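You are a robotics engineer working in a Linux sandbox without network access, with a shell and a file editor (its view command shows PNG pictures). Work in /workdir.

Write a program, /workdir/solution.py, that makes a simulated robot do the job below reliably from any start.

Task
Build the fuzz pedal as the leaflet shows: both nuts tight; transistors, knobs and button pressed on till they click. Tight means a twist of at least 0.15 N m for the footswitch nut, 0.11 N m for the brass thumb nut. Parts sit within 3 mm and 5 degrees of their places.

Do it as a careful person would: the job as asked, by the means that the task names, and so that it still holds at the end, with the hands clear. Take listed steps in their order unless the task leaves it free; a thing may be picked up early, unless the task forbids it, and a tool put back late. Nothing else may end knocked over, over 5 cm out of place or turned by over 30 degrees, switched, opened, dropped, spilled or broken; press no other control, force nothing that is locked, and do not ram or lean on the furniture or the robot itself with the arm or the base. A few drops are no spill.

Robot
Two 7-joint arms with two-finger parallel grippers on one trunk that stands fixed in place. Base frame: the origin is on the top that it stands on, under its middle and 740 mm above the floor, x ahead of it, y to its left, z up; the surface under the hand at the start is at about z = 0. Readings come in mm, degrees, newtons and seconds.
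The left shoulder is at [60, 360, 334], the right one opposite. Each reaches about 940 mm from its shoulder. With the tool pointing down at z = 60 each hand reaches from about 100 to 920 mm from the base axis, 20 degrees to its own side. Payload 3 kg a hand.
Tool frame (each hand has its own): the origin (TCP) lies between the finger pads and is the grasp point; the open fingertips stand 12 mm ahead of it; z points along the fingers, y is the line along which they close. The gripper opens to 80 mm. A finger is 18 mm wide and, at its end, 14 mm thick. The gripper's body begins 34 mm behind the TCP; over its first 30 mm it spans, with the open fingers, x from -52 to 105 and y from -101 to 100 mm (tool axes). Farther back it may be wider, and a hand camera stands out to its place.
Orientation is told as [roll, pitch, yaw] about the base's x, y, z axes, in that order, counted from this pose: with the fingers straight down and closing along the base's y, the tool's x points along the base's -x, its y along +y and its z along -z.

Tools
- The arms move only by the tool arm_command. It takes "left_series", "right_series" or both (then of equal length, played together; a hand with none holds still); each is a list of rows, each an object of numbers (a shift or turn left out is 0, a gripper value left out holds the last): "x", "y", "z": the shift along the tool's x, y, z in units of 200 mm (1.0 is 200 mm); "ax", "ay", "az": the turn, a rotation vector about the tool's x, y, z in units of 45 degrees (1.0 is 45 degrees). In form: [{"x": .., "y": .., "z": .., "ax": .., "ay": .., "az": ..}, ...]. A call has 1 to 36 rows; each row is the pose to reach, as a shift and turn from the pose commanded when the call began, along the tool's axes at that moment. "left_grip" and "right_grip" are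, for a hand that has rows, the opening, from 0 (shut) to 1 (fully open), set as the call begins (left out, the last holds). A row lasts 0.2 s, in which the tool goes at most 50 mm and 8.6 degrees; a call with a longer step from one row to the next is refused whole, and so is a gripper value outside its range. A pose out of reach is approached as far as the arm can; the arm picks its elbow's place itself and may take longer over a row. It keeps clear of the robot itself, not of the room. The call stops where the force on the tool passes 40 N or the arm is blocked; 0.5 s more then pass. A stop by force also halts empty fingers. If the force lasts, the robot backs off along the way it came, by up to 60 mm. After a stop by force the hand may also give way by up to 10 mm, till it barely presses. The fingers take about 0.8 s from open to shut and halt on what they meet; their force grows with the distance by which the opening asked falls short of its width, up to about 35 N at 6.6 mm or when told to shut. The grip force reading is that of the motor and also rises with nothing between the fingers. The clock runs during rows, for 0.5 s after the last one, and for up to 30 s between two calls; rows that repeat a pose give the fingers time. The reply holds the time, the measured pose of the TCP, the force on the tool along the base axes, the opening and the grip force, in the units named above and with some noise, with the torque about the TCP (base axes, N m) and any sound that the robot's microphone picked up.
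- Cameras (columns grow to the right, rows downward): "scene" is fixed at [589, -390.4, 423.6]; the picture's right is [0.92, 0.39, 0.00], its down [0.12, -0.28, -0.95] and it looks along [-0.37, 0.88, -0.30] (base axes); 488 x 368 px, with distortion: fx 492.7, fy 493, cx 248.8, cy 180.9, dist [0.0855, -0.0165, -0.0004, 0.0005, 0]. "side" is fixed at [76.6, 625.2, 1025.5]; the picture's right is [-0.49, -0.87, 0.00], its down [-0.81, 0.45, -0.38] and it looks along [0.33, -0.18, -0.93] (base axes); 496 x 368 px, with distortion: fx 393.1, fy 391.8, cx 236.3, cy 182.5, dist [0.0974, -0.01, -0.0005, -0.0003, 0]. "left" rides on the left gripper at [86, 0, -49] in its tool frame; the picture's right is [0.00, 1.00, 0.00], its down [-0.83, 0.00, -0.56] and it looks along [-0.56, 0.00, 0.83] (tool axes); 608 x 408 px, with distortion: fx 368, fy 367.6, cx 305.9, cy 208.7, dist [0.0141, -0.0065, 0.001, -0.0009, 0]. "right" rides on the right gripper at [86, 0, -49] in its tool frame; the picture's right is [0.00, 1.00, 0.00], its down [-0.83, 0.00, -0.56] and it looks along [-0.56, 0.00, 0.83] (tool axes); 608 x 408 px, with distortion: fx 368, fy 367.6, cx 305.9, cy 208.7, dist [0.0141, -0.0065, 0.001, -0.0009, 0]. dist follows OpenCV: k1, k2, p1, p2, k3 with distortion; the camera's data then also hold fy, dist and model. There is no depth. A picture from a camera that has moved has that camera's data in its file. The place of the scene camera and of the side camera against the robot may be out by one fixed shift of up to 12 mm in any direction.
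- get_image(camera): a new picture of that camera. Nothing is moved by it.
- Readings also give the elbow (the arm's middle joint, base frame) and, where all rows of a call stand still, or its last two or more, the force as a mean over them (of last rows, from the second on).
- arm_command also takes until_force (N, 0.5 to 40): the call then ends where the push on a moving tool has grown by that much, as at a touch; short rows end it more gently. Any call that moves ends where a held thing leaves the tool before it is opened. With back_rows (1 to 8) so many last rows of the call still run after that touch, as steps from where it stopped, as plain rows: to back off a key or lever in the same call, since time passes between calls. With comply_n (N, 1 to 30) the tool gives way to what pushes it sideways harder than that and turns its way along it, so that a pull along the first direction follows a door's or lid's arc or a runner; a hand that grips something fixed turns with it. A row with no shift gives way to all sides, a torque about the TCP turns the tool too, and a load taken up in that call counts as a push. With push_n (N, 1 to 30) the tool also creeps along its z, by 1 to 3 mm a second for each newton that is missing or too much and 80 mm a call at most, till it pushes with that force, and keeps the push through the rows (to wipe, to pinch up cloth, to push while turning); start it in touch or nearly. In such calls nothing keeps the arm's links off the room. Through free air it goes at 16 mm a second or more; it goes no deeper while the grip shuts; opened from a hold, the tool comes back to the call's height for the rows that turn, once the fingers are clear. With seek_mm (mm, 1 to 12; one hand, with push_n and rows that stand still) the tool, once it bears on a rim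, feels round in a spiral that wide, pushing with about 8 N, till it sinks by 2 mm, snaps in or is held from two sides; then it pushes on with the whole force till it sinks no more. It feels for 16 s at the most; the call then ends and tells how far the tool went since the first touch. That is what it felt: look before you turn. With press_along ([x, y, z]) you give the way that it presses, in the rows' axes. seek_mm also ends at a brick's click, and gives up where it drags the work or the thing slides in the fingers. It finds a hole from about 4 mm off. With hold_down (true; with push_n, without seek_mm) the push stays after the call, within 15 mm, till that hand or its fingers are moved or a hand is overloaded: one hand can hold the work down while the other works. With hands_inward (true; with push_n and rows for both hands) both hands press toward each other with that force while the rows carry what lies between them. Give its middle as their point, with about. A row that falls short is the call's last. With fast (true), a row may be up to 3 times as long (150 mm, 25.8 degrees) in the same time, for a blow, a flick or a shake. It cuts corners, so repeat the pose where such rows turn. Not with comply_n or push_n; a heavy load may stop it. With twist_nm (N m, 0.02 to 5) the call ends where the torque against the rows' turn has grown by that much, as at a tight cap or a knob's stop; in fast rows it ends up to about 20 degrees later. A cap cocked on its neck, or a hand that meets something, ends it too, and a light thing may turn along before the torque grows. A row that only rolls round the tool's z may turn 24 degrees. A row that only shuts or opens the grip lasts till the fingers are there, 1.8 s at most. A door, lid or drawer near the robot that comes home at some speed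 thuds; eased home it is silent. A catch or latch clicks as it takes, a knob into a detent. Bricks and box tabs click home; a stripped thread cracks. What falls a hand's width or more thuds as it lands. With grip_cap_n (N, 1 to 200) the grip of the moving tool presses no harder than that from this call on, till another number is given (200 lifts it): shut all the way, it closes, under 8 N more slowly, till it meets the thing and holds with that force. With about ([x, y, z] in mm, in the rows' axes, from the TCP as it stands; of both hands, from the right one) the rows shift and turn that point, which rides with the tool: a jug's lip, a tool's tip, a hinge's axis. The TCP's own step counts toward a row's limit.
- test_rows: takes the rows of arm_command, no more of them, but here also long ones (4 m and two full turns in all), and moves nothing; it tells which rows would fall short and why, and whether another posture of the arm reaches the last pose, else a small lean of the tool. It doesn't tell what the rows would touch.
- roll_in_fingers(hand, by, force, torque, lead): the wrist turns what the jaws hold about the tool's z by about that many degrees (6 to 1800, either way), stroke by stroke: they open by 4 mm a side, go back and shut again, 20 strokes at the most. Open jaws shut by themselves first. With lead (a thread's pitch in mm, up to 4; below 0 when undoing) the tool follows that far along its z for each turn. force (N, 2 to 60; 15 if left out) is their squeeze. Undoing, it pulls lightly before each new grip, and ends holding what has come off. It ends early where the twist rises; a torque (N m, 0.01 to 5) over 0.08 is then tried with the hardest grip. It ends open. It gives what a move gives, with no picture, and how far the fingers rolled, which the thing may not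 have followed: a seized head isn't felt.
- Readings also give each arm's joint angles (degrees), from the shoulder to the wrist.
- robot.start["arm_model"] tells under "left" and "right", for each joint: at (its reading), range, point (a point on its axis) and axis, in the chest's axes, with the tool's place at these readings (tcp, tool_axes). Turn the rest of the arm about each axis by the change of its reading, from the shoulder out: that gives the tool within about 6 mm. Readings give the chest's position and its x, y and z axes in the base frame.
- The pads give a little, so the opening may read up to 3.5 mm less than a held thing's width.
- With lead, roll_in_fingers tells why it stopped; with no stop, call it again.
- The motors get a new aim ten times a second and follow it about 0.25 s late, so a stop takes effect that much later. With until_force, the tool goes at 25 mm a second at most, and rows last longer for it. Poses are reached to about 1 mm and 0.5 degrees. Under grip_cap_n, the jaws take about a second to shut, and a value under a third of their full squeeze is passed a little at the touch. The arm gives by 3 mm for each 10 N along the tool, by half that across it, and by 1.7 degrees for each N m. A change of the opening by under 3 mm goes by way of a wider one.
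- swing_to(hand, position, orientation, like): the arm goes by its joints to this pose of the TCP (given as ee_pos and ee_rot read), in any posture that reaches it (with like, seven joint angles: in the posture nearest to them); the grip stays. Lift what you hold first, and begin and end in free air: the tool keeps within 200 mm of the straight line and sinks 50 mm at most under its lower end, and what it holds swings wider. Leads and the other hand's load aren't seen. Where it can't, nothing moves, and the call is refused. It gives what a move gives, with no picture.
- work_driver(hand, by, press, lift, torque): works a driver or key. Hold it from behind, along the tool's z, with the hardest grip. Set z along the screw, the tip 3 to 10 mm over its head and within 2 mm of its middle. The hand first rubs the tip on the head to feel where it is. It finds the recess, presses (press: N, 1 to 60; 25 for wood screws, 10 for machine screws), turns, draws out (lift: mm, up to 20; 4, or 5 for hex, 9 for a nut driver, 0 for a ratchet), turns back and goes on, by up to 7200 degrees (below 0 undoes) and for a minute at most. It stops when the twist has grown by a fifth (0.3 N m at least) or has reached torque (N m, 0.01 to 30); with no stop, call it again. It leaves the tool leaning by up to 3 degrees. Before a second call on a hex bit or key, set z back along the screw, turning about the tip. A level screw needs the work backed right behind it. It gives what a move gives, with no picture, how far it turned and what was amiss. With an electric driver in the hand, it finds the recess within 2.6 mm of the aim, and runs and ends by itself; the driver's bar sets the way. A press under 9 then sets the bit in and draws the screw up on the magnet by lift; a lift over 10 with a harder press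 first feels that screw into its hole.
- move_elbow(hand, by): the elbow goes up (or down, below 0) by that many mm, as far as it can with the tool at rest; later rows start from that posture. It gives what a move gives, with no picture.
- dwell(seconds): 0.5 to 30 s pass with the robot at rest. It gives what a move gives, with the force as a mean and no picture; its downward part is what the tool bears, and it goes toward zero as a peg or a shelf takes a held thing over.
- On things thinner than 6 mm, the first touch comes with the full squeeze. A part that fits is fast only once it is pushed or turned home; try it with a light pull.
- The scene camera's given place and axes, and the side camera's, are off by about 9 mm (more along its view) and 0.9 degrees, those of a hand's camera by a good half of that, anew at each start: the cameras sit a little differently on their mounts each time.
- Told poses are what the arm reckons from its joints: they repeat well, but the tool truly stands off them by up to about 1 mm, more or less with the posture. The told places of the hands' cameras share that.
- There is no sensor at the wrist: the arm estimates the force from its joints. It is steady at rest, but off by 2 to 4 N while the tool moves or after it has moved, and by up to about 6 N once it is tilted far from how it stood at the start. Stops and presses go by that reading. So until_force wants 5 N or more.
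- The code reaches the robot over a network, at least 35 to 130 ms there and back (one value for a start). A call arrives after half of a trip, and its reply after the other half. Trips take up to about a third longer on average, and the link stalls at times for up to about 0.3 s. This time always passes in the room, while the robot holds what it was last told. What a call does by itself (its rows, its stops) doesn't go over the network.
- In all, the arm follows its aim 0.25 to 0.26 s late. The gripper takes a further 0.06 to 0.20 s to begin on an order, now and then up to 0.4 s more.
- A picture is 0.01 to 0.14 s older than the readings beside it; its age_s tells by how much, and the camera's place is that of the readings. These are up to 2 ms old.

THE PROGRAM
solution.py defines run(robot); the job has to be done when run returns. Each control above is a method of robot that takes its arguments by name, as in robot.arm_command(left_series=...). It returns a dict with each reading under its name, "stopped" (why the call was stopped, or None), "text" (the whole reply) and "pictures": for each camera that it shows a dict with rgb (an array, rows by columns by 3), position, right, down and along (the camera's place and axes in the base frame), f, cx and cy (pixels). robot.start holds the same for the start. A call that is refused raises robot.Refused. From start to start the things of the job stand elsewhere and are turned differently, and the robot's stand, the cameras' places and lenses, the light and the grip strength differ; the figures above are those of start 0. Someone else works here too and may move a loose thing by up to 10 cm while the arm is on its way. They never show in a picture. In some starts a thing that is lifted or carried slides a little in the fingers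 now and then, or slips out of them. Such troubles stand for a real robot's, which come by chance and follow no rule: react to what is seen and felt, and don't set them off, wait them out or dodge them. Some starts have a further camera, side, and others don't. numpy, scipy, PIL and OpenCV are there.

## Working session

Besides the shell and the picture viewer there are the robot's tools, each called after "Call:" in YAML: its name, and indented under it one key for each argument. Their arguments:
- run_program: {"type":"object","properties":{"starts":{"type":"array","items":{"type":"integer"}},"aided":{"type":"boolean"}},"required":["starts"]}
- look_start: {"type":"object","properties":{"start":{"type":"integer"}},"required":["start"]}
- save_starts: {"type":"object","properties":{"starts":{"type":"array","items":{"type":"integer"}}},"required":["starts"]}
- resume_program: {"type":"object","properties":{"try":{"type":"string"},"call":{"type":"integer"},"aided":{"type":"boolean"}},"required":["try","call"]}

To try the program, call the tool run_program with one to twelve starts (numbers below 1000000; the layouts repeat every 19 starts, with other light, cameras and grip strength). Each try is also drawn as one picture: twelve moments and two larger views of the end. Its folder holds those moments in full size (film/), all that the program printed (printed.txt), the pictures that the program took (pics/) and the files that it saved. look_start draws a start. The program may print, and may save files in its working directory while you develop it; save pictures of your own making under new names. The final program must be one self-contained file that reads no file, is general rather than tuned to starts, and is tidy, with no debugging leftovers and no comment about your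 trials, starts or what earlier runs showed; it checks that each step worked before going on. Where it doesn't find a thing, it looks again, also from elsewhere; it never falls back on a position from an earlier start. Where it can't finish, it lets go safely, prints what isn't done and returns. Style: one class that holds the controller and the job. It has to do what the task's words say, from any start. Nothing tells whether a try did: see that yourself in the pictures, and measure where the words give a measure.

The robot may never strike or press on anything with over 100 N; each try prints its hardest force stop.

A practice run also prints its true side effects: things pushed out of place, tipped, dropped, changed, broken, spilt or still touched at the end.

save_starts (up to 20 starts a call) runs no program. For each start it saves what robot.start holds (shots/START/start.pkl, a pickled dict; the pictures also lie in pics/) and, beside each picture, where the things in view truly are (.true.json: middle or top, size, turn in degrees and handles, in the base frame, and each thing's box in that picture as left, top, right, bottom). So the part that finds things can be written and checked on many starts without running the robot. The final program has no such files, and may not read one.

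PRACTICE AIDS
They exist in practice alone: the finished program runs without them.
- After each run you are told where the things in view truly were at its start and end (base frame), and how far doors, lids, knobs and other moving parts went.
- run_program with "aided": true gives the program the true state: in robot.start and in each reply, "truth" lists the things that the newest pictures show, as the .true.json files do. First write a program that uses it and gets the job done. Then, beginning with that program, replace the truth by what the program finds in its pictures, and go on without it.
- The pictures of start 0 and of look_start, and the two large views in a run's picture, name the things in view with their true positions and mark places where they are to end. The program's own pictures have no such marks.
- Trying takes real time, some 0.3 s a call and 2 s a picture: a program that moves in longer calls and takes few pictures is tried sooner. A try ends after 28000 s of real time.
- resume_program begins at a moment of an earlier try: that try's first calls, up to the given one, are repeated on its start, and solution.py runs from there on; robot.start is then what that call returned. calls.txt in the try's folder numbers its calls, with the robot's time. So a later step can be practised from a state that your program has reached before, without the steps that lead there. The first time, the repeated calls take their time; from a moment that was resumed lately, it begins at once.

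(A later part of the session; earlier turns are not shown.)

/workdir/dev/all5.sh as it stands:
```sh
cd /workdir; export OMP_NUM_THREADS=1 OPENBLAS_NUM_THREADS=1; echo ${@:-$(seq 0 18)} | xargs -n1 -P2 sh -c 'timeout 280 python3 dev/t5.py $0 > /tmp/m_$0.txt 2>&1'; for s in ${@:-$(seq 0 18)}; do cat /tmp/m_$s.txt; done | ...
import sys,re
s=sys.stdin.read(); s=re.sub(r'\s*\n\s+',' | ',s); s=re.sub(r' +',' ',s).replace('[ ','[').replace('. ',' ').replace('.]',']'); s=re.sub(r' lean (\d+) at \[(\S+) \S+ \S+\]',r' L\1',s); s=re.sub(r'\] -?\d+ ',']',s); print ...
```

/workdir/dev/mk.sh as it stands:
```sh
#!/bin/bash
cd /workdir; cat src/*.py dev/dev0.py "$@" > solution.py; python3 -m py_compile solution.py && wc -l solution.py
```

```bash
cd /workdir && bash dev/all5.sh 2>&1 | cut -c1-900
```

```text
0 | base [224 680]-> [170 688]Lc6 L0 | l4 | board [267 398]-> [290 598]Lc9 L40 | l5 (tilt4 z258) l5 | tr [296 226]-> [365 628]Lc6 L20 | l5 l4 l3 | fs [213 314]-> [350 613]Lc11 L40 | l4 l7 l4/280 l5/190 | knob [212 530]-> [320 643]Lc6 L40 | l3 | knob [261 510]-> [335 613]Lc5 L40 | l4 | button [171 532]-> [320 688]Lc6 L40 | l5 (37s)
1 r5 r2 r3 r3 r3 | spacer [97 52]-> [380 103]Rc7 L34 | r1 | fs [495 -82]-> [200 103]Rc3 L0 | r2 r6 r3/280 (tilt29 z218) | fs nut [494 486]-> [260 88]Lc7 L18 | r4/140 r5 | knob [204 282]-> [335 73]Rc10 L0 | r2 r2 (17s)
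2 | knob [183 267]-> [350 23]Rc7 L34 | battery [438 264]-> [200 98]Rc5 L0 | r2 | board [319 403]-> [425 68]Rc5 L20 | r3 | tr [209 416]-> [380 98]Rc7 L34 | r3 | tr [496 196]-> [275 263]Rc5 L18 | r3 r2 r3 r3 | cover [459 393]-> [320 353]Rc13 L18 | r5 (tilt2 z221) l9/250 | fs nut [444 525]-> [245 83]Lc3 L0 | r4/280 r2 | knob [135 436]-> [350 98]Lc29 L58 | r3 | button [349 531]-> [245 83]Lc5 L0 | r3 (23s)
3 | button [195 306]-> [365 -2]Rc9 L34 | battery [435 274]-> [320 118]Rc3 L0 | r3 r4 r3 | tr [473 194]-> [335 298]Rc4 L18 | r3 r2 r2 r5 | cover [378 411]-> [320 358]Rc6 L18 | r6 r3/280 r2/280 | knob [248 457]-> [305 118]Rc7 L34 | r2 | knob [97 189]-> [245 118]Rc5 L18 | r2 r2 (19s)
4 r7 r5 r3 r3 r2 | spacer [195 294]-> [395 163]Rc6 L34 | r2 r2 r8 | thumb nut [251 396]-> [395 163]Rc4 L18 | r2/280 (tilt1 z221) r3/280 r2 r2 r2 (15s)
5 r4 r3 r2 l5 l2 l3 l2 r7 r5/280 | fs nut [199 395]-> [350 43]Rc7 L34 | r3/120 r2 l6 r3 (13s)
6 l4 l2 r4 | tr [499 -97]-> [410 43]Rc5 L18 | r3 r2 r2 r2 r6 r3/230 | fs nut [98 219]-> [320 73]Rc7 L34 | r3/280 l4 l3 r3 (15s)
7 r5 r2 r3 r3 r2 r4 r2 r6 r3/130 | fs nut [89 228]-> [335 58]Rc10 L34 | r3/280 r2 | knob [175 314]-> [410 73]Rc14 L34 | r2 l6 (14s)
8 (tilt50 z132) | knob [116 245]-> [245 -17]Rc18 L34 | fs nut [141 195]-> [320 -32]Rc3 L0 | r3 r3 r2 r3 r2 r2 r5 r7 r3/280 r3/280 r2 r3 l8 (22s)
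9 (tilt2 z205) | base [362 454]-> [365 43]Lc7 L0 | l3 | board [310 127]-> [410 -47]Lc4 L0 | l3 r4 r6 r2 r2 l4 r7 r2/280 | fs nut [217 359]-> [395 -62]Rc5 L18 | r2/280 r2 | knob [69 172]-> [425 -17]Rc4 L18 | r2 r2 (34s)
10 | base [188 167]-> [185 163]Rc3 L0 | r3 r4 r3 r4 r2 r2 r2 r6 | thumb nut [404 458]-> [335 148]Lc5 L0 | r4/280 r5/140 r2 | knob [494 389]-> [290 88]Lc6 L0 | r3 | button [412 377]-> [215 13]Rc3 L18 | r3 (25s)
11 r5 r2 r3 | tr [41 68]-> [320 103]Rc7 L34 | r3 r4 | spacer [164 294]-> [305 88]Rc23 L34 | r2 r4 r5 (tilt9 z224) | thumb nut [442 469]-> [305 88]Lc5 L0 | r4/280 (tilt41 z195) | fs nut [318 487]-> [380 283]Lc9 L34 | r4/280 r3 | knob [484 127]-> [335 103]Rc4 L18 | r2 | button [209 374]-> [320 283]Rc5 L18 | r2 (20s)
12 r4 r3 r3 r3 r2 r2 r2 r6 | thumb nut [300 414]-> [395 118]Rc3 L18 | r2/280 (tilt29 z186) | fs nut [370 487]-> [275 103]Lc8 L18 | r4/280 r2 r3 | button [168 347]-> [260 103]Lc34 L55 | r3 (17s)
13 (tilt37 z263) | battery [168 268]-> [245 -2]Rc20 L18 | r3 r2 r3 r3 r3 r3 r2 r6 r3/260 r3/260 r2 l5 (tilt16 z102) | button [328 401]-> [305 268]Rc5 L18 | r2 (24s)
14 | button [496 230]-> [365 -32]Rc6 L18 | r3 | board [174 58]-> [275 28]Rc2 L0 | r3 r3 r3 r2 | spacer [142 212]-> [410 88]Rc3 L18 | r2 r3 r5 (tilt11 z226) | thumb nut [567 449]-> [410 88]Lc12 L0 | l3/260 l7/280 NOWAY | SETBACK the arm found no way | (tilt16 z224) l4 | knob [194 446]-> [395 88]Lc15 L40 | l3 r3 (33s)
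15 r5 | board [185 264]-> [365 103]Rc5 L0 | r5 r3 r4 r2 r2 r3 r6 r2/280 r2/280 r2 | knob [233 418]-> [380 268]Rc5 L18 | r2 | button [384 455]-> [230 103]Lc6 L0 | r3 (24s)
16 | base [122 129]-> [170 118]Rc5 L0 | r3 r3 r3 r4 r2 r3 | fs [166 5]-> [245 163]Rc3 L0 | r3 | knob [428 351]-> [260 163]Rc3 L18 | thumb nut [421 408]-> [350 103]Lc4 L0 | RAKE cover Lc12 [30 40 46 -104 104 38] lean 40 | cover [355 403]-> [335 -32]Lc6 L20 | r7 r2/280 r3/130 r2 r2 r3 (28s)
17 | base [289 242]-> [275 188]Rc4 L0 | cover [291 356]-> [335 368]Rc3 L0 | tr [157 294]-> [215 23]Rc22 L55 | (tilt23 z102) | battery [111 216]-> [365 113]Rc9 L18 | r2 (tilt22 z172) | board [148 551]-> [395 98]Lc30 L55 | r7 r3 r3 r2 r2 | fs [410 362]-> [335 98]Rc4 L18 | r2 r6 | thumb nut [374 437]-> [365 188]Lc5 L20 | r4/280 (tilt55 z267) | fs nut [161 409]-> [335 98]Lc24 L55 | r4/280 | knob [266 539]-> [365 188]Lc8 L20 | r4 | knob [256 465]-> [350 128]Rc7 L34 | r2 l17 (43s)
18 | base [461 733]-> [350 718]Lc4 L0 | battery [350 322]-> [350 583]Lc4 L20 | l4 | board [180 375]-> [365 613]Lc20 L55 | l4 | tr [187 265]-> [365 643]Lc11 L40 | l4 | tr [264 483]-> [365 643]Lc6 L40 | l3 l4 | spacer [268 323]-> [380 583]Lc7 L40 | l3 l5 | cover [140 627]-> [305 568]Lc7 L20 | l9 l6/270 | fs nut [282 364]-> [215 643]Lc7 L40 | l4/280 l2 l3 l3 (41s)
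```

```bash
cd /workdir && cp -r src src_v8 && bash dev/mk.sh dev/full.py && cat dev/full.py && python3 -c "import solution"
```

```text
2113 solution.py

def run(robot):
    pickle.dump(robot.start,open('start.pkl','wb'))
    b=Dev(robot); t0=time.time()
    try: b.build()
    finally: print('setbacks',open('trace.txt').read().count('SETBACK'),'real',round(time.time()-t0))
```

Call:
run_program:
  starts: [164,166,169,172,173,174,175,176,178,179,187,189]
  aided: true

```text
start 164: the program ran to its end; ended at 1426 s after 933 calls; force stops 0; side effects: none; picture: runs/064_start164/film.png
truly, at the start (base frame, mm): pedal base middle [321.0, 201.0, 29.0], turned -84.0 degrees; pedal battery middle [326.0, 108.0, 9.0], turned 152.0 degrees; fuzz circuit board middle [179.0, -20.0, 18.0], turned -105.0 degrees; spacer middle [294.0, 14.0, 9.0], turned -12.0 degrees; spacer middle [401.0, 100.0, 9.0], turned -101.0 degrees; footswitch middle [138.0, 162.0, 25.0], turned -149.0 degrees; pedal cover middle [378.0, 338.0, 22.0], turned -101.0 degrees; transistor middle [454.0, 96.0, 8.0], turned 84.0 degrees; pedal knob middle [226.0, 61.0, 8.0], turned -114.0 degrees; transistor middle [303.0, -33.0, 8.0], turned -130.0 degrees; pedal knob middle [454.0, 151.0, 8.0], turned -112.0 degrees; footswitch nut middle [370.0, 487.0, 5.0], turned 170.0 degrees; brass thumb nut middle [300.0, 414.0, 6.0], turned -75.0 degrees; footswitch button middle [168.0, 347.0, 6.0], turned -76.0 degrees; pedal leaflet middle [608.0, 166.0, 133.0], turned -93.0 degrees; switch tip middle [436.0, -135.0, 9.0], turned -90.0 degrees
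truly, at the end (base frame, mm): pedal base middle [320.0, 203.0, 29.0], turned -86.0 degrees; pedal battery middle [351.0, 205.0, 15.0], turned -85.0 degrees; fuzz circuit board middle [348.0, 204.0, 44.0], turned -86.0 degrees; spacer middle [390.0, 208.0, 37.0], turned 6.0 degrees; spacer middle [306.0, 201.0, 37.0], turned -35.0 degrees; footswitch middle [258.0, 198.0, 43.0], turned -178.0 degrees; pedal cover middle [321.0, 203.0, 28.0], turned -86.0 degrees; transistor middle [331.0, 189.0, 36.0], turned 120.0 degrees; pedal knob middle [357.0, 219.0, 59.0], turned 176.0 degrees; transistor middle [329.0, 216.0, 36.0], turned -91.0 degrees; pedal knob middle [359.0, 190.0, 59.0], turned -48.0 degrees; footswitch nut middle [258.0, 198.0, 53.0], turned 10.0 degrees; brass thumb nut middle [390.0, 208.0, 54.0], turned -138.0 degrees; footswitch button middle [258.0, 198.0, 67.0], turned -132.0 degrees
setbacks 1 real 1604

start 166: the program ran to its end; ended at 1504 s after 981 calls; force stops 0; side effects: none; picture: runs/064_start166/film.png
truly, at the start (base frame, mm): pedal base middle [361.0, 171.0, 29.0], turned -82.0 degrees; pedal battery middle [347.0, 40.0, 9.0], turned 92.0 degrees; fuzz circuit board middle [174.0, 58.0, 18.0], turned -149.0 degrees; spacer middle [305.0, 92.0, 9.0], turned 65.0 degrees; spacer middle [142.0, 212.0, 9.0], turned -6.0 degrees; footswitch middle [468.0, -92.0, 25.0], turned -173.0 degrees; pedal cover middle [335.0, 368.0, 22.0], turned -26.0 degrees; transistor middle [186.0, 200.0, 8.0], turned 145.0 degrees; pedal knob middle [491.0, 442.0, 8.0], turned -93.0 degrees; transistor middle [257.0, 241.0, 8.0], turned 112.0 degrees; pedal knob middle [194.0, 446.0, 8.0], turned -67.0 degrees;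 footswitch nut middle [457.0, 384.0, 5.0], turned -10.0 degrees; brass thumb nut middle [567.0, 449.0, 6.0], turned 129.0 degrees; footswitch button middle [496.0, 230.0, 6.0], turned -6.0 degrees; pedal leaflet middle [620.0, 170.0, 133.0], turned -90.0 degrees; switch tip middle [436.0, -135.0, 9.0], turned -90.0 degrees
truly, at the end (base frame, mm): pedal base middle [360.0, 172.0, 29.0], turned -83.0 degrees; pedal battery middle [390.0, 176.0, 15.0], turned -83.0 degrees; fuzz circuit board middle [386.0, 174.0, 44.0], turned -83.0 degrees; spacer middle [345.0, 170.0, 37.0], turned 28.0 degrees; spacer middle [429.0, 180.0, 37.0], turned -108.0 degrees; footswitch middle [298.0, 164.0, 43.0], turned -175.0 degrees; pedal cover middle [360.0, 172.0, 28.0], turned -83.0 degrees; transistor middle [367.0, 186.0, 36.0], turned 138.0 degrees; pedal knob middle [399.0, 161.0, 59.0], turned -116.0 degrees; transistor middle [371.0, 159.0, 36.0], turned 132.0 degrees; pedal knob middle [395.0, 190.0, 59.0], turned 164.0 degrees; footswitch nut middle [298.0, 164.0, 53.0], turned -136.0 degrees; brass thumb nut middle [429.0, 181.0, 54.0], turned 22.0 degrees; footswitch button middle [298.0, 164.0, 67.0], turned -30.0 degrees
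setbacks 2 real 1666

start 169: the program ran to its end; ended at 300 s after 131 calls; force stops 0; side effects: none; picture: runs/064_start169/film.png
truly, at the start (base frame, mm): pedal base middle [289.0, 242.0, 29.0], turned -81.0 degrees; pedal battery middle [111.0, 216.0, 9.0], turned 78.0 degrees; fuzz circuit board middle [148.0, 551.0, 18.0], turned 126.0 degrees; spacer middle [411.0, 251.0, 9.0], turned -13.0 degrees; spacer middle [318.0, 68.0, 9.0], turned 79.0 degrees; footswitch middle [410.0, 362.0, 25.0], turned -51.0 degrees; pedal cover middle [291.0, 356.0, 22.0], turned -85.0 degrees; transistor middle [157.0, 294.0, 8.0], turned 40.0 degrees; pedal knob middle [266.0, 539.0, 8.0], turned -6.0 degrees; transistor middle [156.0, 117.0, 8.0], turned 58.0 degrees; pedal knob middle [255.0, 465.0, 8.0], turned -123.0 degrees; footswitch nut middle [161.0, 409.0, 5.0], turned -66.0 degrees; brass thumb nut middle [374.0, 437.0, 6.0], turned -14.0 degrees; footswitch button middle [435.0, 434.0, 6.0], turned 46.0 degrees; pedal leaflet middle [570.0, 270.0, 133.0], turned -90.0 degrees; control knob middle [316.0, -35.0, 8.0], turned -90.0 degrees
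truly, at the end (base frame, mm): pedal base middle [275.0, 187.0, 29.0], turned -21.0 degrees; pedal battery middle [89.0, 262.0, 9.0], turned 72.0 degrees; fuzz circuit board middle [148.0, 551.0, 18.0], turned 126.0 degrees; spacer middle [411.0, 251.0, 9.0], turned -13.0 degrees; spacer middle [318.0, 68.0, 9.0], turned 79.0 degrees; footswitch middle [410.0, 362.0, 25.0], turned -51.0 degrees; pedal cover middle [395.0, 111.0, 22.0], turned -180.0 degrees; transistor middle [215.0, 21.0, 8.0], turned 115.0 degrees; pedal knob middle [266.0, 539.0, 8.0], turned -6.0 degrees; transistor middle [156.0, 117.0, 8.0], turned 58.0 degrees; pedal knob middle [255.0, 465.0, 8.0], turned -123.0 degrees; footswitch nut middle [161.0, 409.0, 5.0], turned -66.0 degrees; brass thumb nut middle [374.0, 437.0, 6.0], turned -14.0 degrees; footswitch button middle [435.0, 434.0, 6.0], turned 46.0 degrees
Not done: battery, board, transistor, transistor, spacer, spacer, footswitch, cover, thumb nut, footswitch nut, knob, knob, button (the battery is out of reach).
setbacks 8 real 630

start 172: the program ran to its end; ended at 1127 s after 718 calls; force stops 0; side effects: none; picture: runs/064_start172/film.png
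truly, at the start (base frame, mm): pedal base middle [254.0, 181.0, 29.0], turned -105.0 degrees; pedal battery middle [425.0, 124.0, 9.0], turned 81.0 degrees; fuzz circuit board middle [414.0, 41.0, 18.0], turned 87.0 degrees; spacer middle [468.0, -38.0, 9.0], turned 107.0 degrees; spacer middle [97.0, 52.0, 9.0], turned -55.0 degrees; footswitch middle [495.0, -82.0, 25.0], turned 51.0 degrees; pedal cover middle [347.0, 280.0, 22.0], turned -88.0 degrees; transistor middle [311.0, 3.0, 8.0], turned 75.0 degrees; pedal knob middle [232.0, 332.0, 8.0], turned 67.0 degrees; transistor middle [325.0, 58.0, 8.0], turned 25.0 degrees; pedal knob middle [204.0, 282.0, 8.0], turned -14.0 degrees; footswitch nut middle [494.0, 486.0, 5.0], turned -106.0 degrees; brass thumb nut middle [355.0, 356.0, 6.0], turned -53.0 degrees; footswitch button middle [290.0, 382.0, 6.0], turned -141.0 degrees; pedal leaflet middle [622.0, 141.0, 133.0], turned -90.0 degrees; switch tip middle [436.0, -135.0, 9.0], turned -90.0 degrees
truly, at the end (base frame, mm): pedal base middle [255.0, 181.0, 29.0], turned -106.0 degrees; pedal battery middle [283.0, 173.0, 15.0], turned -106.0 degrees; fuzz circuit board middle [281.0, 173.0, 44.0], turned -105.0 degrees; spacer middle [241.0, 185.0, 37.0], turned 121.0 degrees; spacer middle [322.0, 162.0, 37.0], turned -117.0 degrees; footswitch middle [195.0, 198.0, 43.0], turned -109.0 degrees; pedal cover middle [255.0, 181.0, 28.0], turned -106.0 degrees; transistor middle [261.0, 165.0, 36.0], turned 149.0 degrees; pedal knob middle [287.0, 157.0, 59.0], turned 127.0 degrees; transistor middle [268.0, 191.0, 36.0], turned 34.0 degrees; pedal knob middle [295.0, 185.0, 59.0], turned -89.0 degrees; footswitch nut middle [195.0, 198.0, 53.0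], turned 135.0 degrees; brass thumb nut middle [322.0, 162.0, 54.0], turned -80.0 degrees; footswitch button middle [195.0, 198.0, 67.0], turned 158.0 degrees
setbacks 1 real 1372

start 173: the program ran to its end; ended at 1219 s after 784 calls; force stops 0; side effects: none; picture: runs/064_start173/film.png
truly, at the start (base frame, mm): pedal base middle [313.0, 183.0, 29.0], turned -86.0 degrees; pedal battery middle [437.0, 264.0, 9.0], turned 89.0 degrees; fuzz circuit board middle [319.0, 404.0, 18.0], turned -67.0 degrees; spacer middle [266.0, 48.0, 9.0], turned -40.0 degrees; spacer middle [477.0, 160.0, 9.0], turned -134.0 degrees; footswitch middle [331.0, 304.0, 25.0], turned 2.0 degrees; pedal cover middle [459.0, 393.0, 22.0], turned 177.0 degrees; transistor middle [209.0, 416.0, 8.0], turned 64.0 degrees; pedal knob middle [135.0, 436.0, 8.0], turned -178.0 degrees; transistor middle [496.0, 196.0, 8.0], turned 79.0 degrees; pedal knob middle [183.0, 267.0, 8.0], turned -23.0 degrees; footswitch nut middle [444.0, 526.0, 5.0], turned 117.0 degrees; brass thumb nut middle [303.0, 545.0, 6.0], turned 101.0 degrees; footswitch button middle [349.0, 531.0, 6.0], turned 172.0 degrees; pedal leaflet middle [620.0, 270.0, 133.0], turned -90.0 degrees; switch tip middle [436.0, -35.0, 9.0], turned -90.0 degrees
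truly, at the end (base frame, mm): pedal base middle [315.0, 183.0, 29.0], turned -86.0 degrees; pedal battery middle [345.0, 186.0, 15.0], turned -86.0 degrees; fuzz circuit board middle [342.0, 185.0, 44.0], turned -87.0 degrees; spacer middle [300.0, 182.0, 37.0], turned -97.0 degrees; spacer middle [384.0, 188.0, 37.0], turned -131.0 degrees; footswitch middle [253.0, 180.0, 43.0], turned 2.0 degrees; pedal cover middle [316.0, 184.0, 28.0], turned -87.0 degrees; transistor middle [326.0, 171.0, 36.0], turned -7.0 degrees; pedal knob middle [352.0, 200.0, 59.0], turned 35.0 degrees; transistor middle [324.0, 198.0, 36.0], turned 68.0 degrees; pedal knob middle [354.0, 171.0, 59.0], turned -126.0 degrees; footswitch nut middle [253.0, 180.0, 53.0], turned 59.0 degrees; brass thumb nut middle [385.0, 188.0, 54.0], turned -69.0 degrees; footswitch button middle [253.0, 180.0, 67.0], turned 160.0 degrees
setbacks 4 real 1364

start 174: the program ran to its end; ended at 386 s after 254 calls; force stops 0; side effects: fz cover is still touched; picture: runs/064_start174/film.png
truly, at the start (base frame, mm): pedal base middle [286.0, 208.0, 29.0], turned 92.0 degrees; pedal battery middle [435.0, 274.0, 9.0], turned 29.0 degrees; fuzz circuit board middle [233.0, -33.0, 18.0], turned -178.0 degrees; spacer middle [384.0, 61.0, 9.0], turned -169.0 degrees; spacer middle [409.0, 177.0, 9.0], turned 39.0 degrees; footswitch middle [482.0, -78.0, 25.0], turned -169.0 degrees; pedal cover middle [378.0, 412.0, 22.0], turned -155.0 degrees; transistor middle [299.0, 20.0, 8.0], turned -33.0 degrees; pedal knob middle [248.0, 457.0, 8.0], turned 6.0 degrees; transistor middle [473.0, 194.0, 8.0], turned -154.0 degrees; pedal knob middle [97.0, 189.0, 8.0], turned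 20.0 degrees; footswitch nut middle [409.0, 129.0, 5.0], turned -113.0 degrees; brass thumb nut middle [438.0, 219.0, 6.0], turned 35.0 degrees; footswitch button middle [195.0, 306.0, 6.0], turned -13.0 degrees; pedal leaflet middle [601.0, 221.0, 133.0], turned -88.0 degrees; switch tip middle [436.0, -135.0, 9.0], turned -90.0 degrees
truly, at the end (base frame, mm): pedal base middle [287.0, 207.0, 29.0], turned 92.0 degrees; pedal battery middle [257.0, 206.0, 15.0], turned 92.0 degrees; fuzz circuit board middle [260.0, 207.0, 44.0], turned 91.0 degrees; spacer middle [301.0, 208.0, 37.0], turned 148.0 degrees; spacer middle [217.0, 205.0, 37.0], turned 85.0 degrees; footswitch middle [349.0, 208.0, 43.0], turned -178.0 degrees; pedal cover middle [464.0, 361.0, 641.0], turned -90.0 degrees; transistor middle [278.0, 194.0, 36.0], turned -18.0 degrees; pedal knob middle [248.0, 457.0, 8.0], turned 6.0 degrees; transistor middle [277.0, 221.0, 36.0], turned -92.0 degrees; pedal knob middle [97.0, 189.0, 8.0], turned 20.0 degrees; footswitch nut middle [409.0, 129.0, 5.0], turned -113.0 degrees; brass thumb nut middle [438.0, 219.0, 6.0], turned 35.0 degrees; footswitch button middle [321.0, -40.0, 6.0], turned 2.0 degrees
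Not done: cover, thumb nut, footswitch nut, knob, knob, button (the arm has no room for a move).
setbacks 15 real 604

start 175: the program ran to its end; ended at 1052 s after 654 calls; force stops 0; side effects: none; picture: runs/064_start175/film.png
truly, at the start (base frame, mm): pedal base middle [308.0, 112.0, 29.0], turned 2.0 degrees; pedal battery middle [184.0, 65.0, 9.0], turned -151.0 degrees; fuzz circuit board middle [445.0, 1.0, 18.0], turned 89.0 degrees; spacer middle [195.0, 294.0, 9.0], turned -19.0 degrees; spacer middle [359.0, 231.0, 9.0], turned -111.0 degrees; footswitch middle [408.0, -91.0, 25.0], turned 74.0 degrees; pedal cover middle [443.0, 371.0, 22.0], turned -3.0 degrees; transistor middle [405.0, 179.0, 8.0], turned -7.0 degrees; pedal knob middle [423.0, 225.0, 8.0], turned -41.0 degrees; transistor middle [465.0, 69.0, 8.0], turned 179.0 degrees; pedal knob middle [161.0, 133.0, 8.0], turned 50.0 degrees; footswitch nut middle [259.0, 334.0, 5.0], turned 104.0 degrees; brass thumb nut middle [251.0, 396.0, 6.0], turned 84.0 degrees; footswitch button middle [306.0, 268.0, 6.0], turned -47.0 degrees; pedal leaflet middle [617.0, 96.0, 133.0], turned -90.0 degrees; switch tip middle [436.0, -135.0, 9.0], turned -90.0 degrees
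truly, at the end (base frame, mm): pedal base middle [309.0, 113.0, 29.0], turned 2.0 degrees; pedal battery middle [309.0, 143.0, 15.0], turned 2.0 degrees; fuzz circuit board middle [309.0, 141.0, 44.0], turned 2.0 degrees; spacer middle [307.0, 183.0, 37.0], turned -28.0 degrees; spacer middle [310.0, 99.0, 37.0], turned -33.0 degrees; footswitch middle [312.0, 51.0, 43.0], turned 91.0 degrees; pedal cover middle [310.0, 113.0, 28.0], turned 2.0 degrees; pedal knob middle [323.0, 152.0, 59.0], turned -99.0 degrees; pedal knob middle [294.0, 151.0, 59.0], turned 38.0 degrees; footswitch nut middle [312.0, 51.0, 53.0], turned -13.0 degrees; brass thumb nut middle [307.0, 183.0, 54.0], turned 98.0 degrees; footswitch button middle [312.0, 51.0, 67.0], turned -60.0 degrees
setbacks 0 real 1293

start 176: the program ran to its end; ended at 1291 s after 817 calls; force stops 0; side effects: none; picture: runs/064_start176/film.png
truly, at the start (base frame, mm): pedal base middle [412.0, 138.0, 29.0], turned 88.0 degrees; pedal battery middle [348.0, -1.0, 9.0], turned 138.0 degrees; fuzz circuit board middle [272.0, 291.0, 18.0], turned -84.0 degrees; spacer middle [261.0, -67.0, 9.0], turned 73.0 degrees; spacer middle [289.0, -36.0, 9.0], turned 76.0 degrees; footswitch middle [436.0, -5.0, 25.0], turned -68.0 degrees; pedal cover middle [119.0, 158.0, 22.0], turned -158.0 degrees; transistor middle [196.0, -110.0, 8.0], turned -47.0 degrees; pedal knob middle [372.0, 376.0, 8.0], turned -75.0 degrees; transistor middle [253.0, 186.0, 8.0], turned -79.0 degrees; pedal knob middle [297.0, 237.0, 8.0], turned -95.0 degrees; footswitch nut middle [200.0, 395.0, 5.0], turned 165.0 degrees; brass thumb nut middle [452.0, 246.0, 6.0], turned -81.0 degrees; footswitch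 button middle [210.0, 172.0, 6.0], turned 40.0 degrees; pedal leaflet middle [620.0, 170.0, 133.0], turned -90.0 degrees; switch tip middle [436.0, -135.0, 9.0], turned -90.0 degrees
truly, at the end (base frame, mm): pedal base middle [337.0, 133.0, 29.0], turned 118.0 degrees; pedal battery middle [311.0, 119.0, 15.0], turned 118.0 degrees; fuzz circuit board middle [313.0, 120.0, 44.0], turned 118.0 degrees; spacer middle [275.0, 100.0, 37.0], turned 44.0 degrees; spacer middle [349.0, 139.0, 37.0], turned -112.0 degrees; footswitch middle [391.0, 162.0, 43.0], turned -65.0 degrees; pedal cover middle [337.0, 133.0, 28.0], turned 118.0 degrees; transistor middle [322.0, 141.0, 36.0], turned -3.0 degrees; pedal knob middle [297.0, 128.0, 59.0], turned 149.0 degrees; pedal knob middle [310.0, 103.0, 59.0], turned 143.0 degrees; footswitch nut middle [391.0, 162.0, 53.0], turned 57.0 degrees; brass thumb nut middle [275.0, 100.0, 54.0], turned -68.0 degrees; footswitch button middle [391.0, 162.0, 67.0], turned 22.0 degrees
setbacks 6 real 1524

start 178: the program ran to its end; ended at 1426 s after 913 calls; force stops 0; side effects: none; picture: runs/064_start178/film.png
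truly, at the start (base frame, mm): pedal base middle [396.0, 163.0, 29.0], turned -75.0 degrees; pedal battery middle [237.0, 137.0, 9.0], turned -152.0 degrees; fuzz circuit board middle [250.0, 36.0, 18.0], turned -88.0 degrees; spacer middle [337.0, -62.0, 9.0], turned -91.0 degrees; spacer middle [150.0, -6.0, 9.0], turned 130.0 degrees; footswitch middle [455.0, 51.0, 25.0], turned 74.0 degrees; pedal cover middle [347.0, 288.0, 22.0], turned 84.0 degrees; transistor middle [229.0, 264.0, 8.0], turned -97.0 degrees; pedal knob middle [258.0, 198.0, 8.0], turned 38.0 degrees; transistor middle [330.0, 28.0, 8.0], turned -139.0 degrees; pedal knob middle [175.0, 315.0, 8.0], turned -80.0 degrees; footswitch nut middle [89.0, 228.0, 5.0], turned 80.0 degrees; brass thumb nut middle [372.0, 363.0, 6.0], turned -13.0 degrees; footswitch button middle [436.0, 357.0, 6.0], turned 138.0 degrees; pedal leaflet middle [613.0, 176.0, 133.0], turned -89.0 degrees; switch tip middle [436.0, -135.0, 9.0], turned -90.0 degrees
truly, at the end (base frame, mm): pedal base middle [396.0, 164.0, 29.0], turned -76.0 degrees; pedal battery middle [425.0, 171.0, 15.0], turned -76.0 degrees; fuzz circuit board middle [423.0, 170.0, 44.0], turned -76.0 degrees; spacer middle [383.0, 160.0, 37.0], turned -166.0 degrees; spacer middle [464.0, 180.0, 37.0], turned -7.0 degrees; footswitch middle [336.0, 149.0, 43.0], turned 100.0 degrees; pedal cover middle [396.0, 164.0, 28.0], turned -76.0 degrees; transistor middle [409.0, 153.0, 36.0], turned -132.0 degrees; pedal knob middle [488.0, 228.0, 8.0], turned 33.0 degrees; transistor middle [403.0, 179.0, 36.0], turned -126.0 degrees; pedal knob middle [430.0, 187.0, 59.0], turned 14.0 degrees; footswitch nut middle [336.0, 149.0, 53.0],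 turned 139.0 degrees; brass thumb nut middle [464.0, 180.0, 54.0], turned 174.0 degrees; footswitch button middle [436.0, 357.0, 6.0], turned 138.0 degrees
Not done: knob, button (the knob is out of reach).
setbacks 11 real 1623

start 179: the program ran to its end; ended at 1351 s after 872 calls; force stops 0; side effects: none; picture: runs/064_start179/film.png
truly, at the start (base frame, mm): pedal base middle [266.0, 181.0, 29.0], turned 85.0 degrees; pedal battery middle [410.0, 64.0, 9.0], turned -116.0 degrees; fuzz circuit board middle [432.0, 147.0, 18.0], turned -71.0 degrees; spacer middle [433.0, -70.0, 9.0], turned -94.0 degrees; spacer middle [318.0, 32.0, 9.0], turned -98.0 degrees; footswitch middle [240.0, -95.0, 25.0], turned -165.0 degrees; pedal cover middle [317.0, 283.0, 22.0], turned -95.0 degrees; transistor middle [249.0, 53.0, 8.0], turned 118.0 degrees; pedal knob middle [116.0, 245.0, 8.0], turned -166.0 degrees; transistor middle [385.0, 14.0, 8.0], turned 73.0 degrees; pedal knob middle [454.0, 317.0, 8.0], turned -95.0 degrees; footswitch nut middle [141.0, 195.0, 5.0], turned 77.0 degrees; brass thumb nut middle [260.0, 351.0, 6.0], turned -70.0 degrees; footswitch button middle [384.0, 396.0, 6.0], turned 155.0 degrees; pedal leaflet middle [611.0, 180.0, 133.0], turned -90.0 degrees; switch tip middle [436.0, -135.0, 9.0], turned -90.0 degrees
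truly, at the end (base frame, mm): pedal base middle [276.0, 149.0, 29.0], turned 26.0 degrees; pedal battery middle [263.0, 177.0, 15.0], turned 26.0 degrees; fuzz circuit board middle [264.0, 175.0, 44.0], turned 26.0 degrees; spacer middle [245.0, 212.0, 37.0], turned -24.0 degrees; spacer middle [281.0, 137.0, 37.0], turned -122.0 degrees; footswitch middle [303.0, 94.0, 43.0], turned -157.0 degrees; pedal cover middle [276.0, 150.0, 28.0], turned 26.0 degrees; transistor middle [283.0, 165.0, 36.0], turned 158.0 degrees; pedal knob middle [246.0, 178.0, 59.0], turned 160.0 degrees; transistor middle [259.0, 153.0, 36.0], turned 98.0 degrees; pedal knob middle [272.0, 190.0, 59.0], turned -99.0 degrees; footswitch nut middle [303.0, 94.0, 53.0], turned 29.0 degrees; brass thumb nut middle [246.0, 212.0, 54.0], turned -96.0 degrees; footswitch button middle [303.0, 94.0, 67.0], turned 90.0 degrees
setbacks 1 real 1578

start 187: the program ran to its end; ended at 1360 s after 915 calls; force stops 1, the hardest at 40 N; side effects: none; picture: runs/064_start187/film.png
truly, at the start (base frame, mm): pedal base middle [122.0, 129.0, 29.0], turned -16.0 degrees; pedal battery middle [314.0, 45.0, 9.0], turned 39.0 degrees; fuzz circuit board middle [413.0, 212.0, 18.0], turned 100.0 degrees; spacer middle [472.0, -29.0, 9.0], turned -92.0 degrees; spacer middle [263.0, 157.0, 9.0], turned -15.0 degrees; footswitch middle [166.0, 5.0, 25.0], turned 95.0 degrees; pedal cover middle [359.0, 478.0, 22.0], turned -93.0 degrees; transistor middle [332.0, 175.0, 8.0], turned -128.0 degrees; pedal knob middle [428.0, 351.0, 8.0], turned -121.0 degrees; transistor middle [450.0, 145.0, 8.0], turned -111.0 degrees; pedal knob middle [402.0, 150.0, 8.0], turned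 79.0 degrees; footswitch nut middle [450.0, 105.0, 5.0], turned -176.0 degrees; brass thumb nut middle [421.0, 408.0, 6.0], turned -64.0 degrees; footswitch button middle [277.0, 320.0, 6.0], turned 139.0 degrees; pedal leaflet middle [613.0, 52.0, 133.0], turned -90.0 degrees; switch tip middle [436.0, -135.0, 9.0], turned -90.0 degrees
truly, at the end (base frame, mm): pedal base middle [169.0, 119.0, 29.0], turned -137.0 degrees; pedal battery middle [190.0, 97.0, 15.0], turned -137.0 degrees; fuzz circuit board middle [188.0, 99.0, 44.0], turned -137.0 degrees; spacer middle [217.0, 68.0, 37.0], turned -5.0 degrees; spacer middle [160.0, 129.0, 37.0], turned 88.0 degrees; footswitch middle [127.0, 165.0, 43.0], turned 41.0 degrees; pedal cover middle [170.0, 120.0, 28.0], turned -138.0 degrees; transistor middle [186.0, 121.0, 36.0], turned -112.0 degrees; pedal knob middle [185.0, 82.0, 59.0], turned -168.0 degrees; transistor middle [166.0, 103.0, 36.0], turned -112.0 degrees; pedal knob middle [206.0, 101.0, 59.0], turned 166.0 degrees; footswitch nut middle [127.0, 165.0, 53.0], turned -89.0 degrees; brass thumb nut middle [217.0, 67.0, 54.0], turned -165.0 degrees; footswitch button middle [127.0, 165.0, 67.0], turned 165.0 degrees
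setbacks 0 real 1561

start 189: the program ran to its end; ended at 1150 s after 739 calls; force stops 0; side effects: none; picture: runs/064_start189/film.png
truly, at the start (base frame, mm): pedal base middle [461.0, 733.0, 29.0], turned -90.0 degrees; pedal battery middle [350.0, 322.0, 9.0], turned -87.0 degrees; fuzz circuit board middle [180.0, 375.0, 18.0], turned 10.0 degrees; spacer middle [406.0, 445.0, 9.0], turned 84.0 degrees; spacer middle [268.0, 323.0, 9.0], turned 164.0 degrees; footswitch middle [445.0, 285.0, 25.0], turned 99.0 degrees; pedal cover middle [140.0, 627.0, 22.0], turned -78.0 degrees; pedal knob middle [410.0, 367.0, 8.0], turned 91.0 degrees; pedal knob middle [442.0, 459.0, 8.0], turned 161.0 degrees; footswitch nut middle [282.0, 364.0, 5.0], turned -138.0 degrees; brass thumb nut middle [360.0, 420.0, 6.0], turned 140.0 degrees; footswitch button middle [388.0, 490.0, 6.0], turned 145.0 degrees; guitar leaflet middle [620.0, -150.0, 133.0], turned -90.0 degrees; pedal leaflet middle [620.0, 470.0, 133.0], turned -90.0 degrees; guitar bridge middle [416.0, -390.0, 8.0], turned -86.0 degrees; tailpiece middle [421.0, -455.0, 7.0], turned -93.0 degrees
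truly, at the end (base frame, mm): pedal base middle [380.0, 640.0, 29.0], turned -31.0 degrees; pedal battery middle [396.0, 666.0, 15.0], turned -31.0 degrees; fuzz circuit board middle [394.0, 663.0, 44.0], turned -31.0 degrees; spacer middle [416.0, 700.0, 37.0], turned 133.0 degrees; footswitch middle [348.0, 587.0, 43.0], turned 145.0 degrees; pedal cover middle [380.0, 640.0, 28.0], turned -31.0 degrees; pedal knob middle [412.0, 664.0, 59.0], turned 150.0 degrees; pedal knob middle [387.0, 679.0, 59.0], turned 175.0 degrees; footswitch nut middle [348.0, 587.0, 53.0], turned 111.0 degrees; brass thumb nut middle [416.0, 700.0, 54.0], turned -128.0 degrees; footswitch button middle [348.0, 587.0, 67.0], turned 158.0 degrees
setbacks 7 real 1271
```

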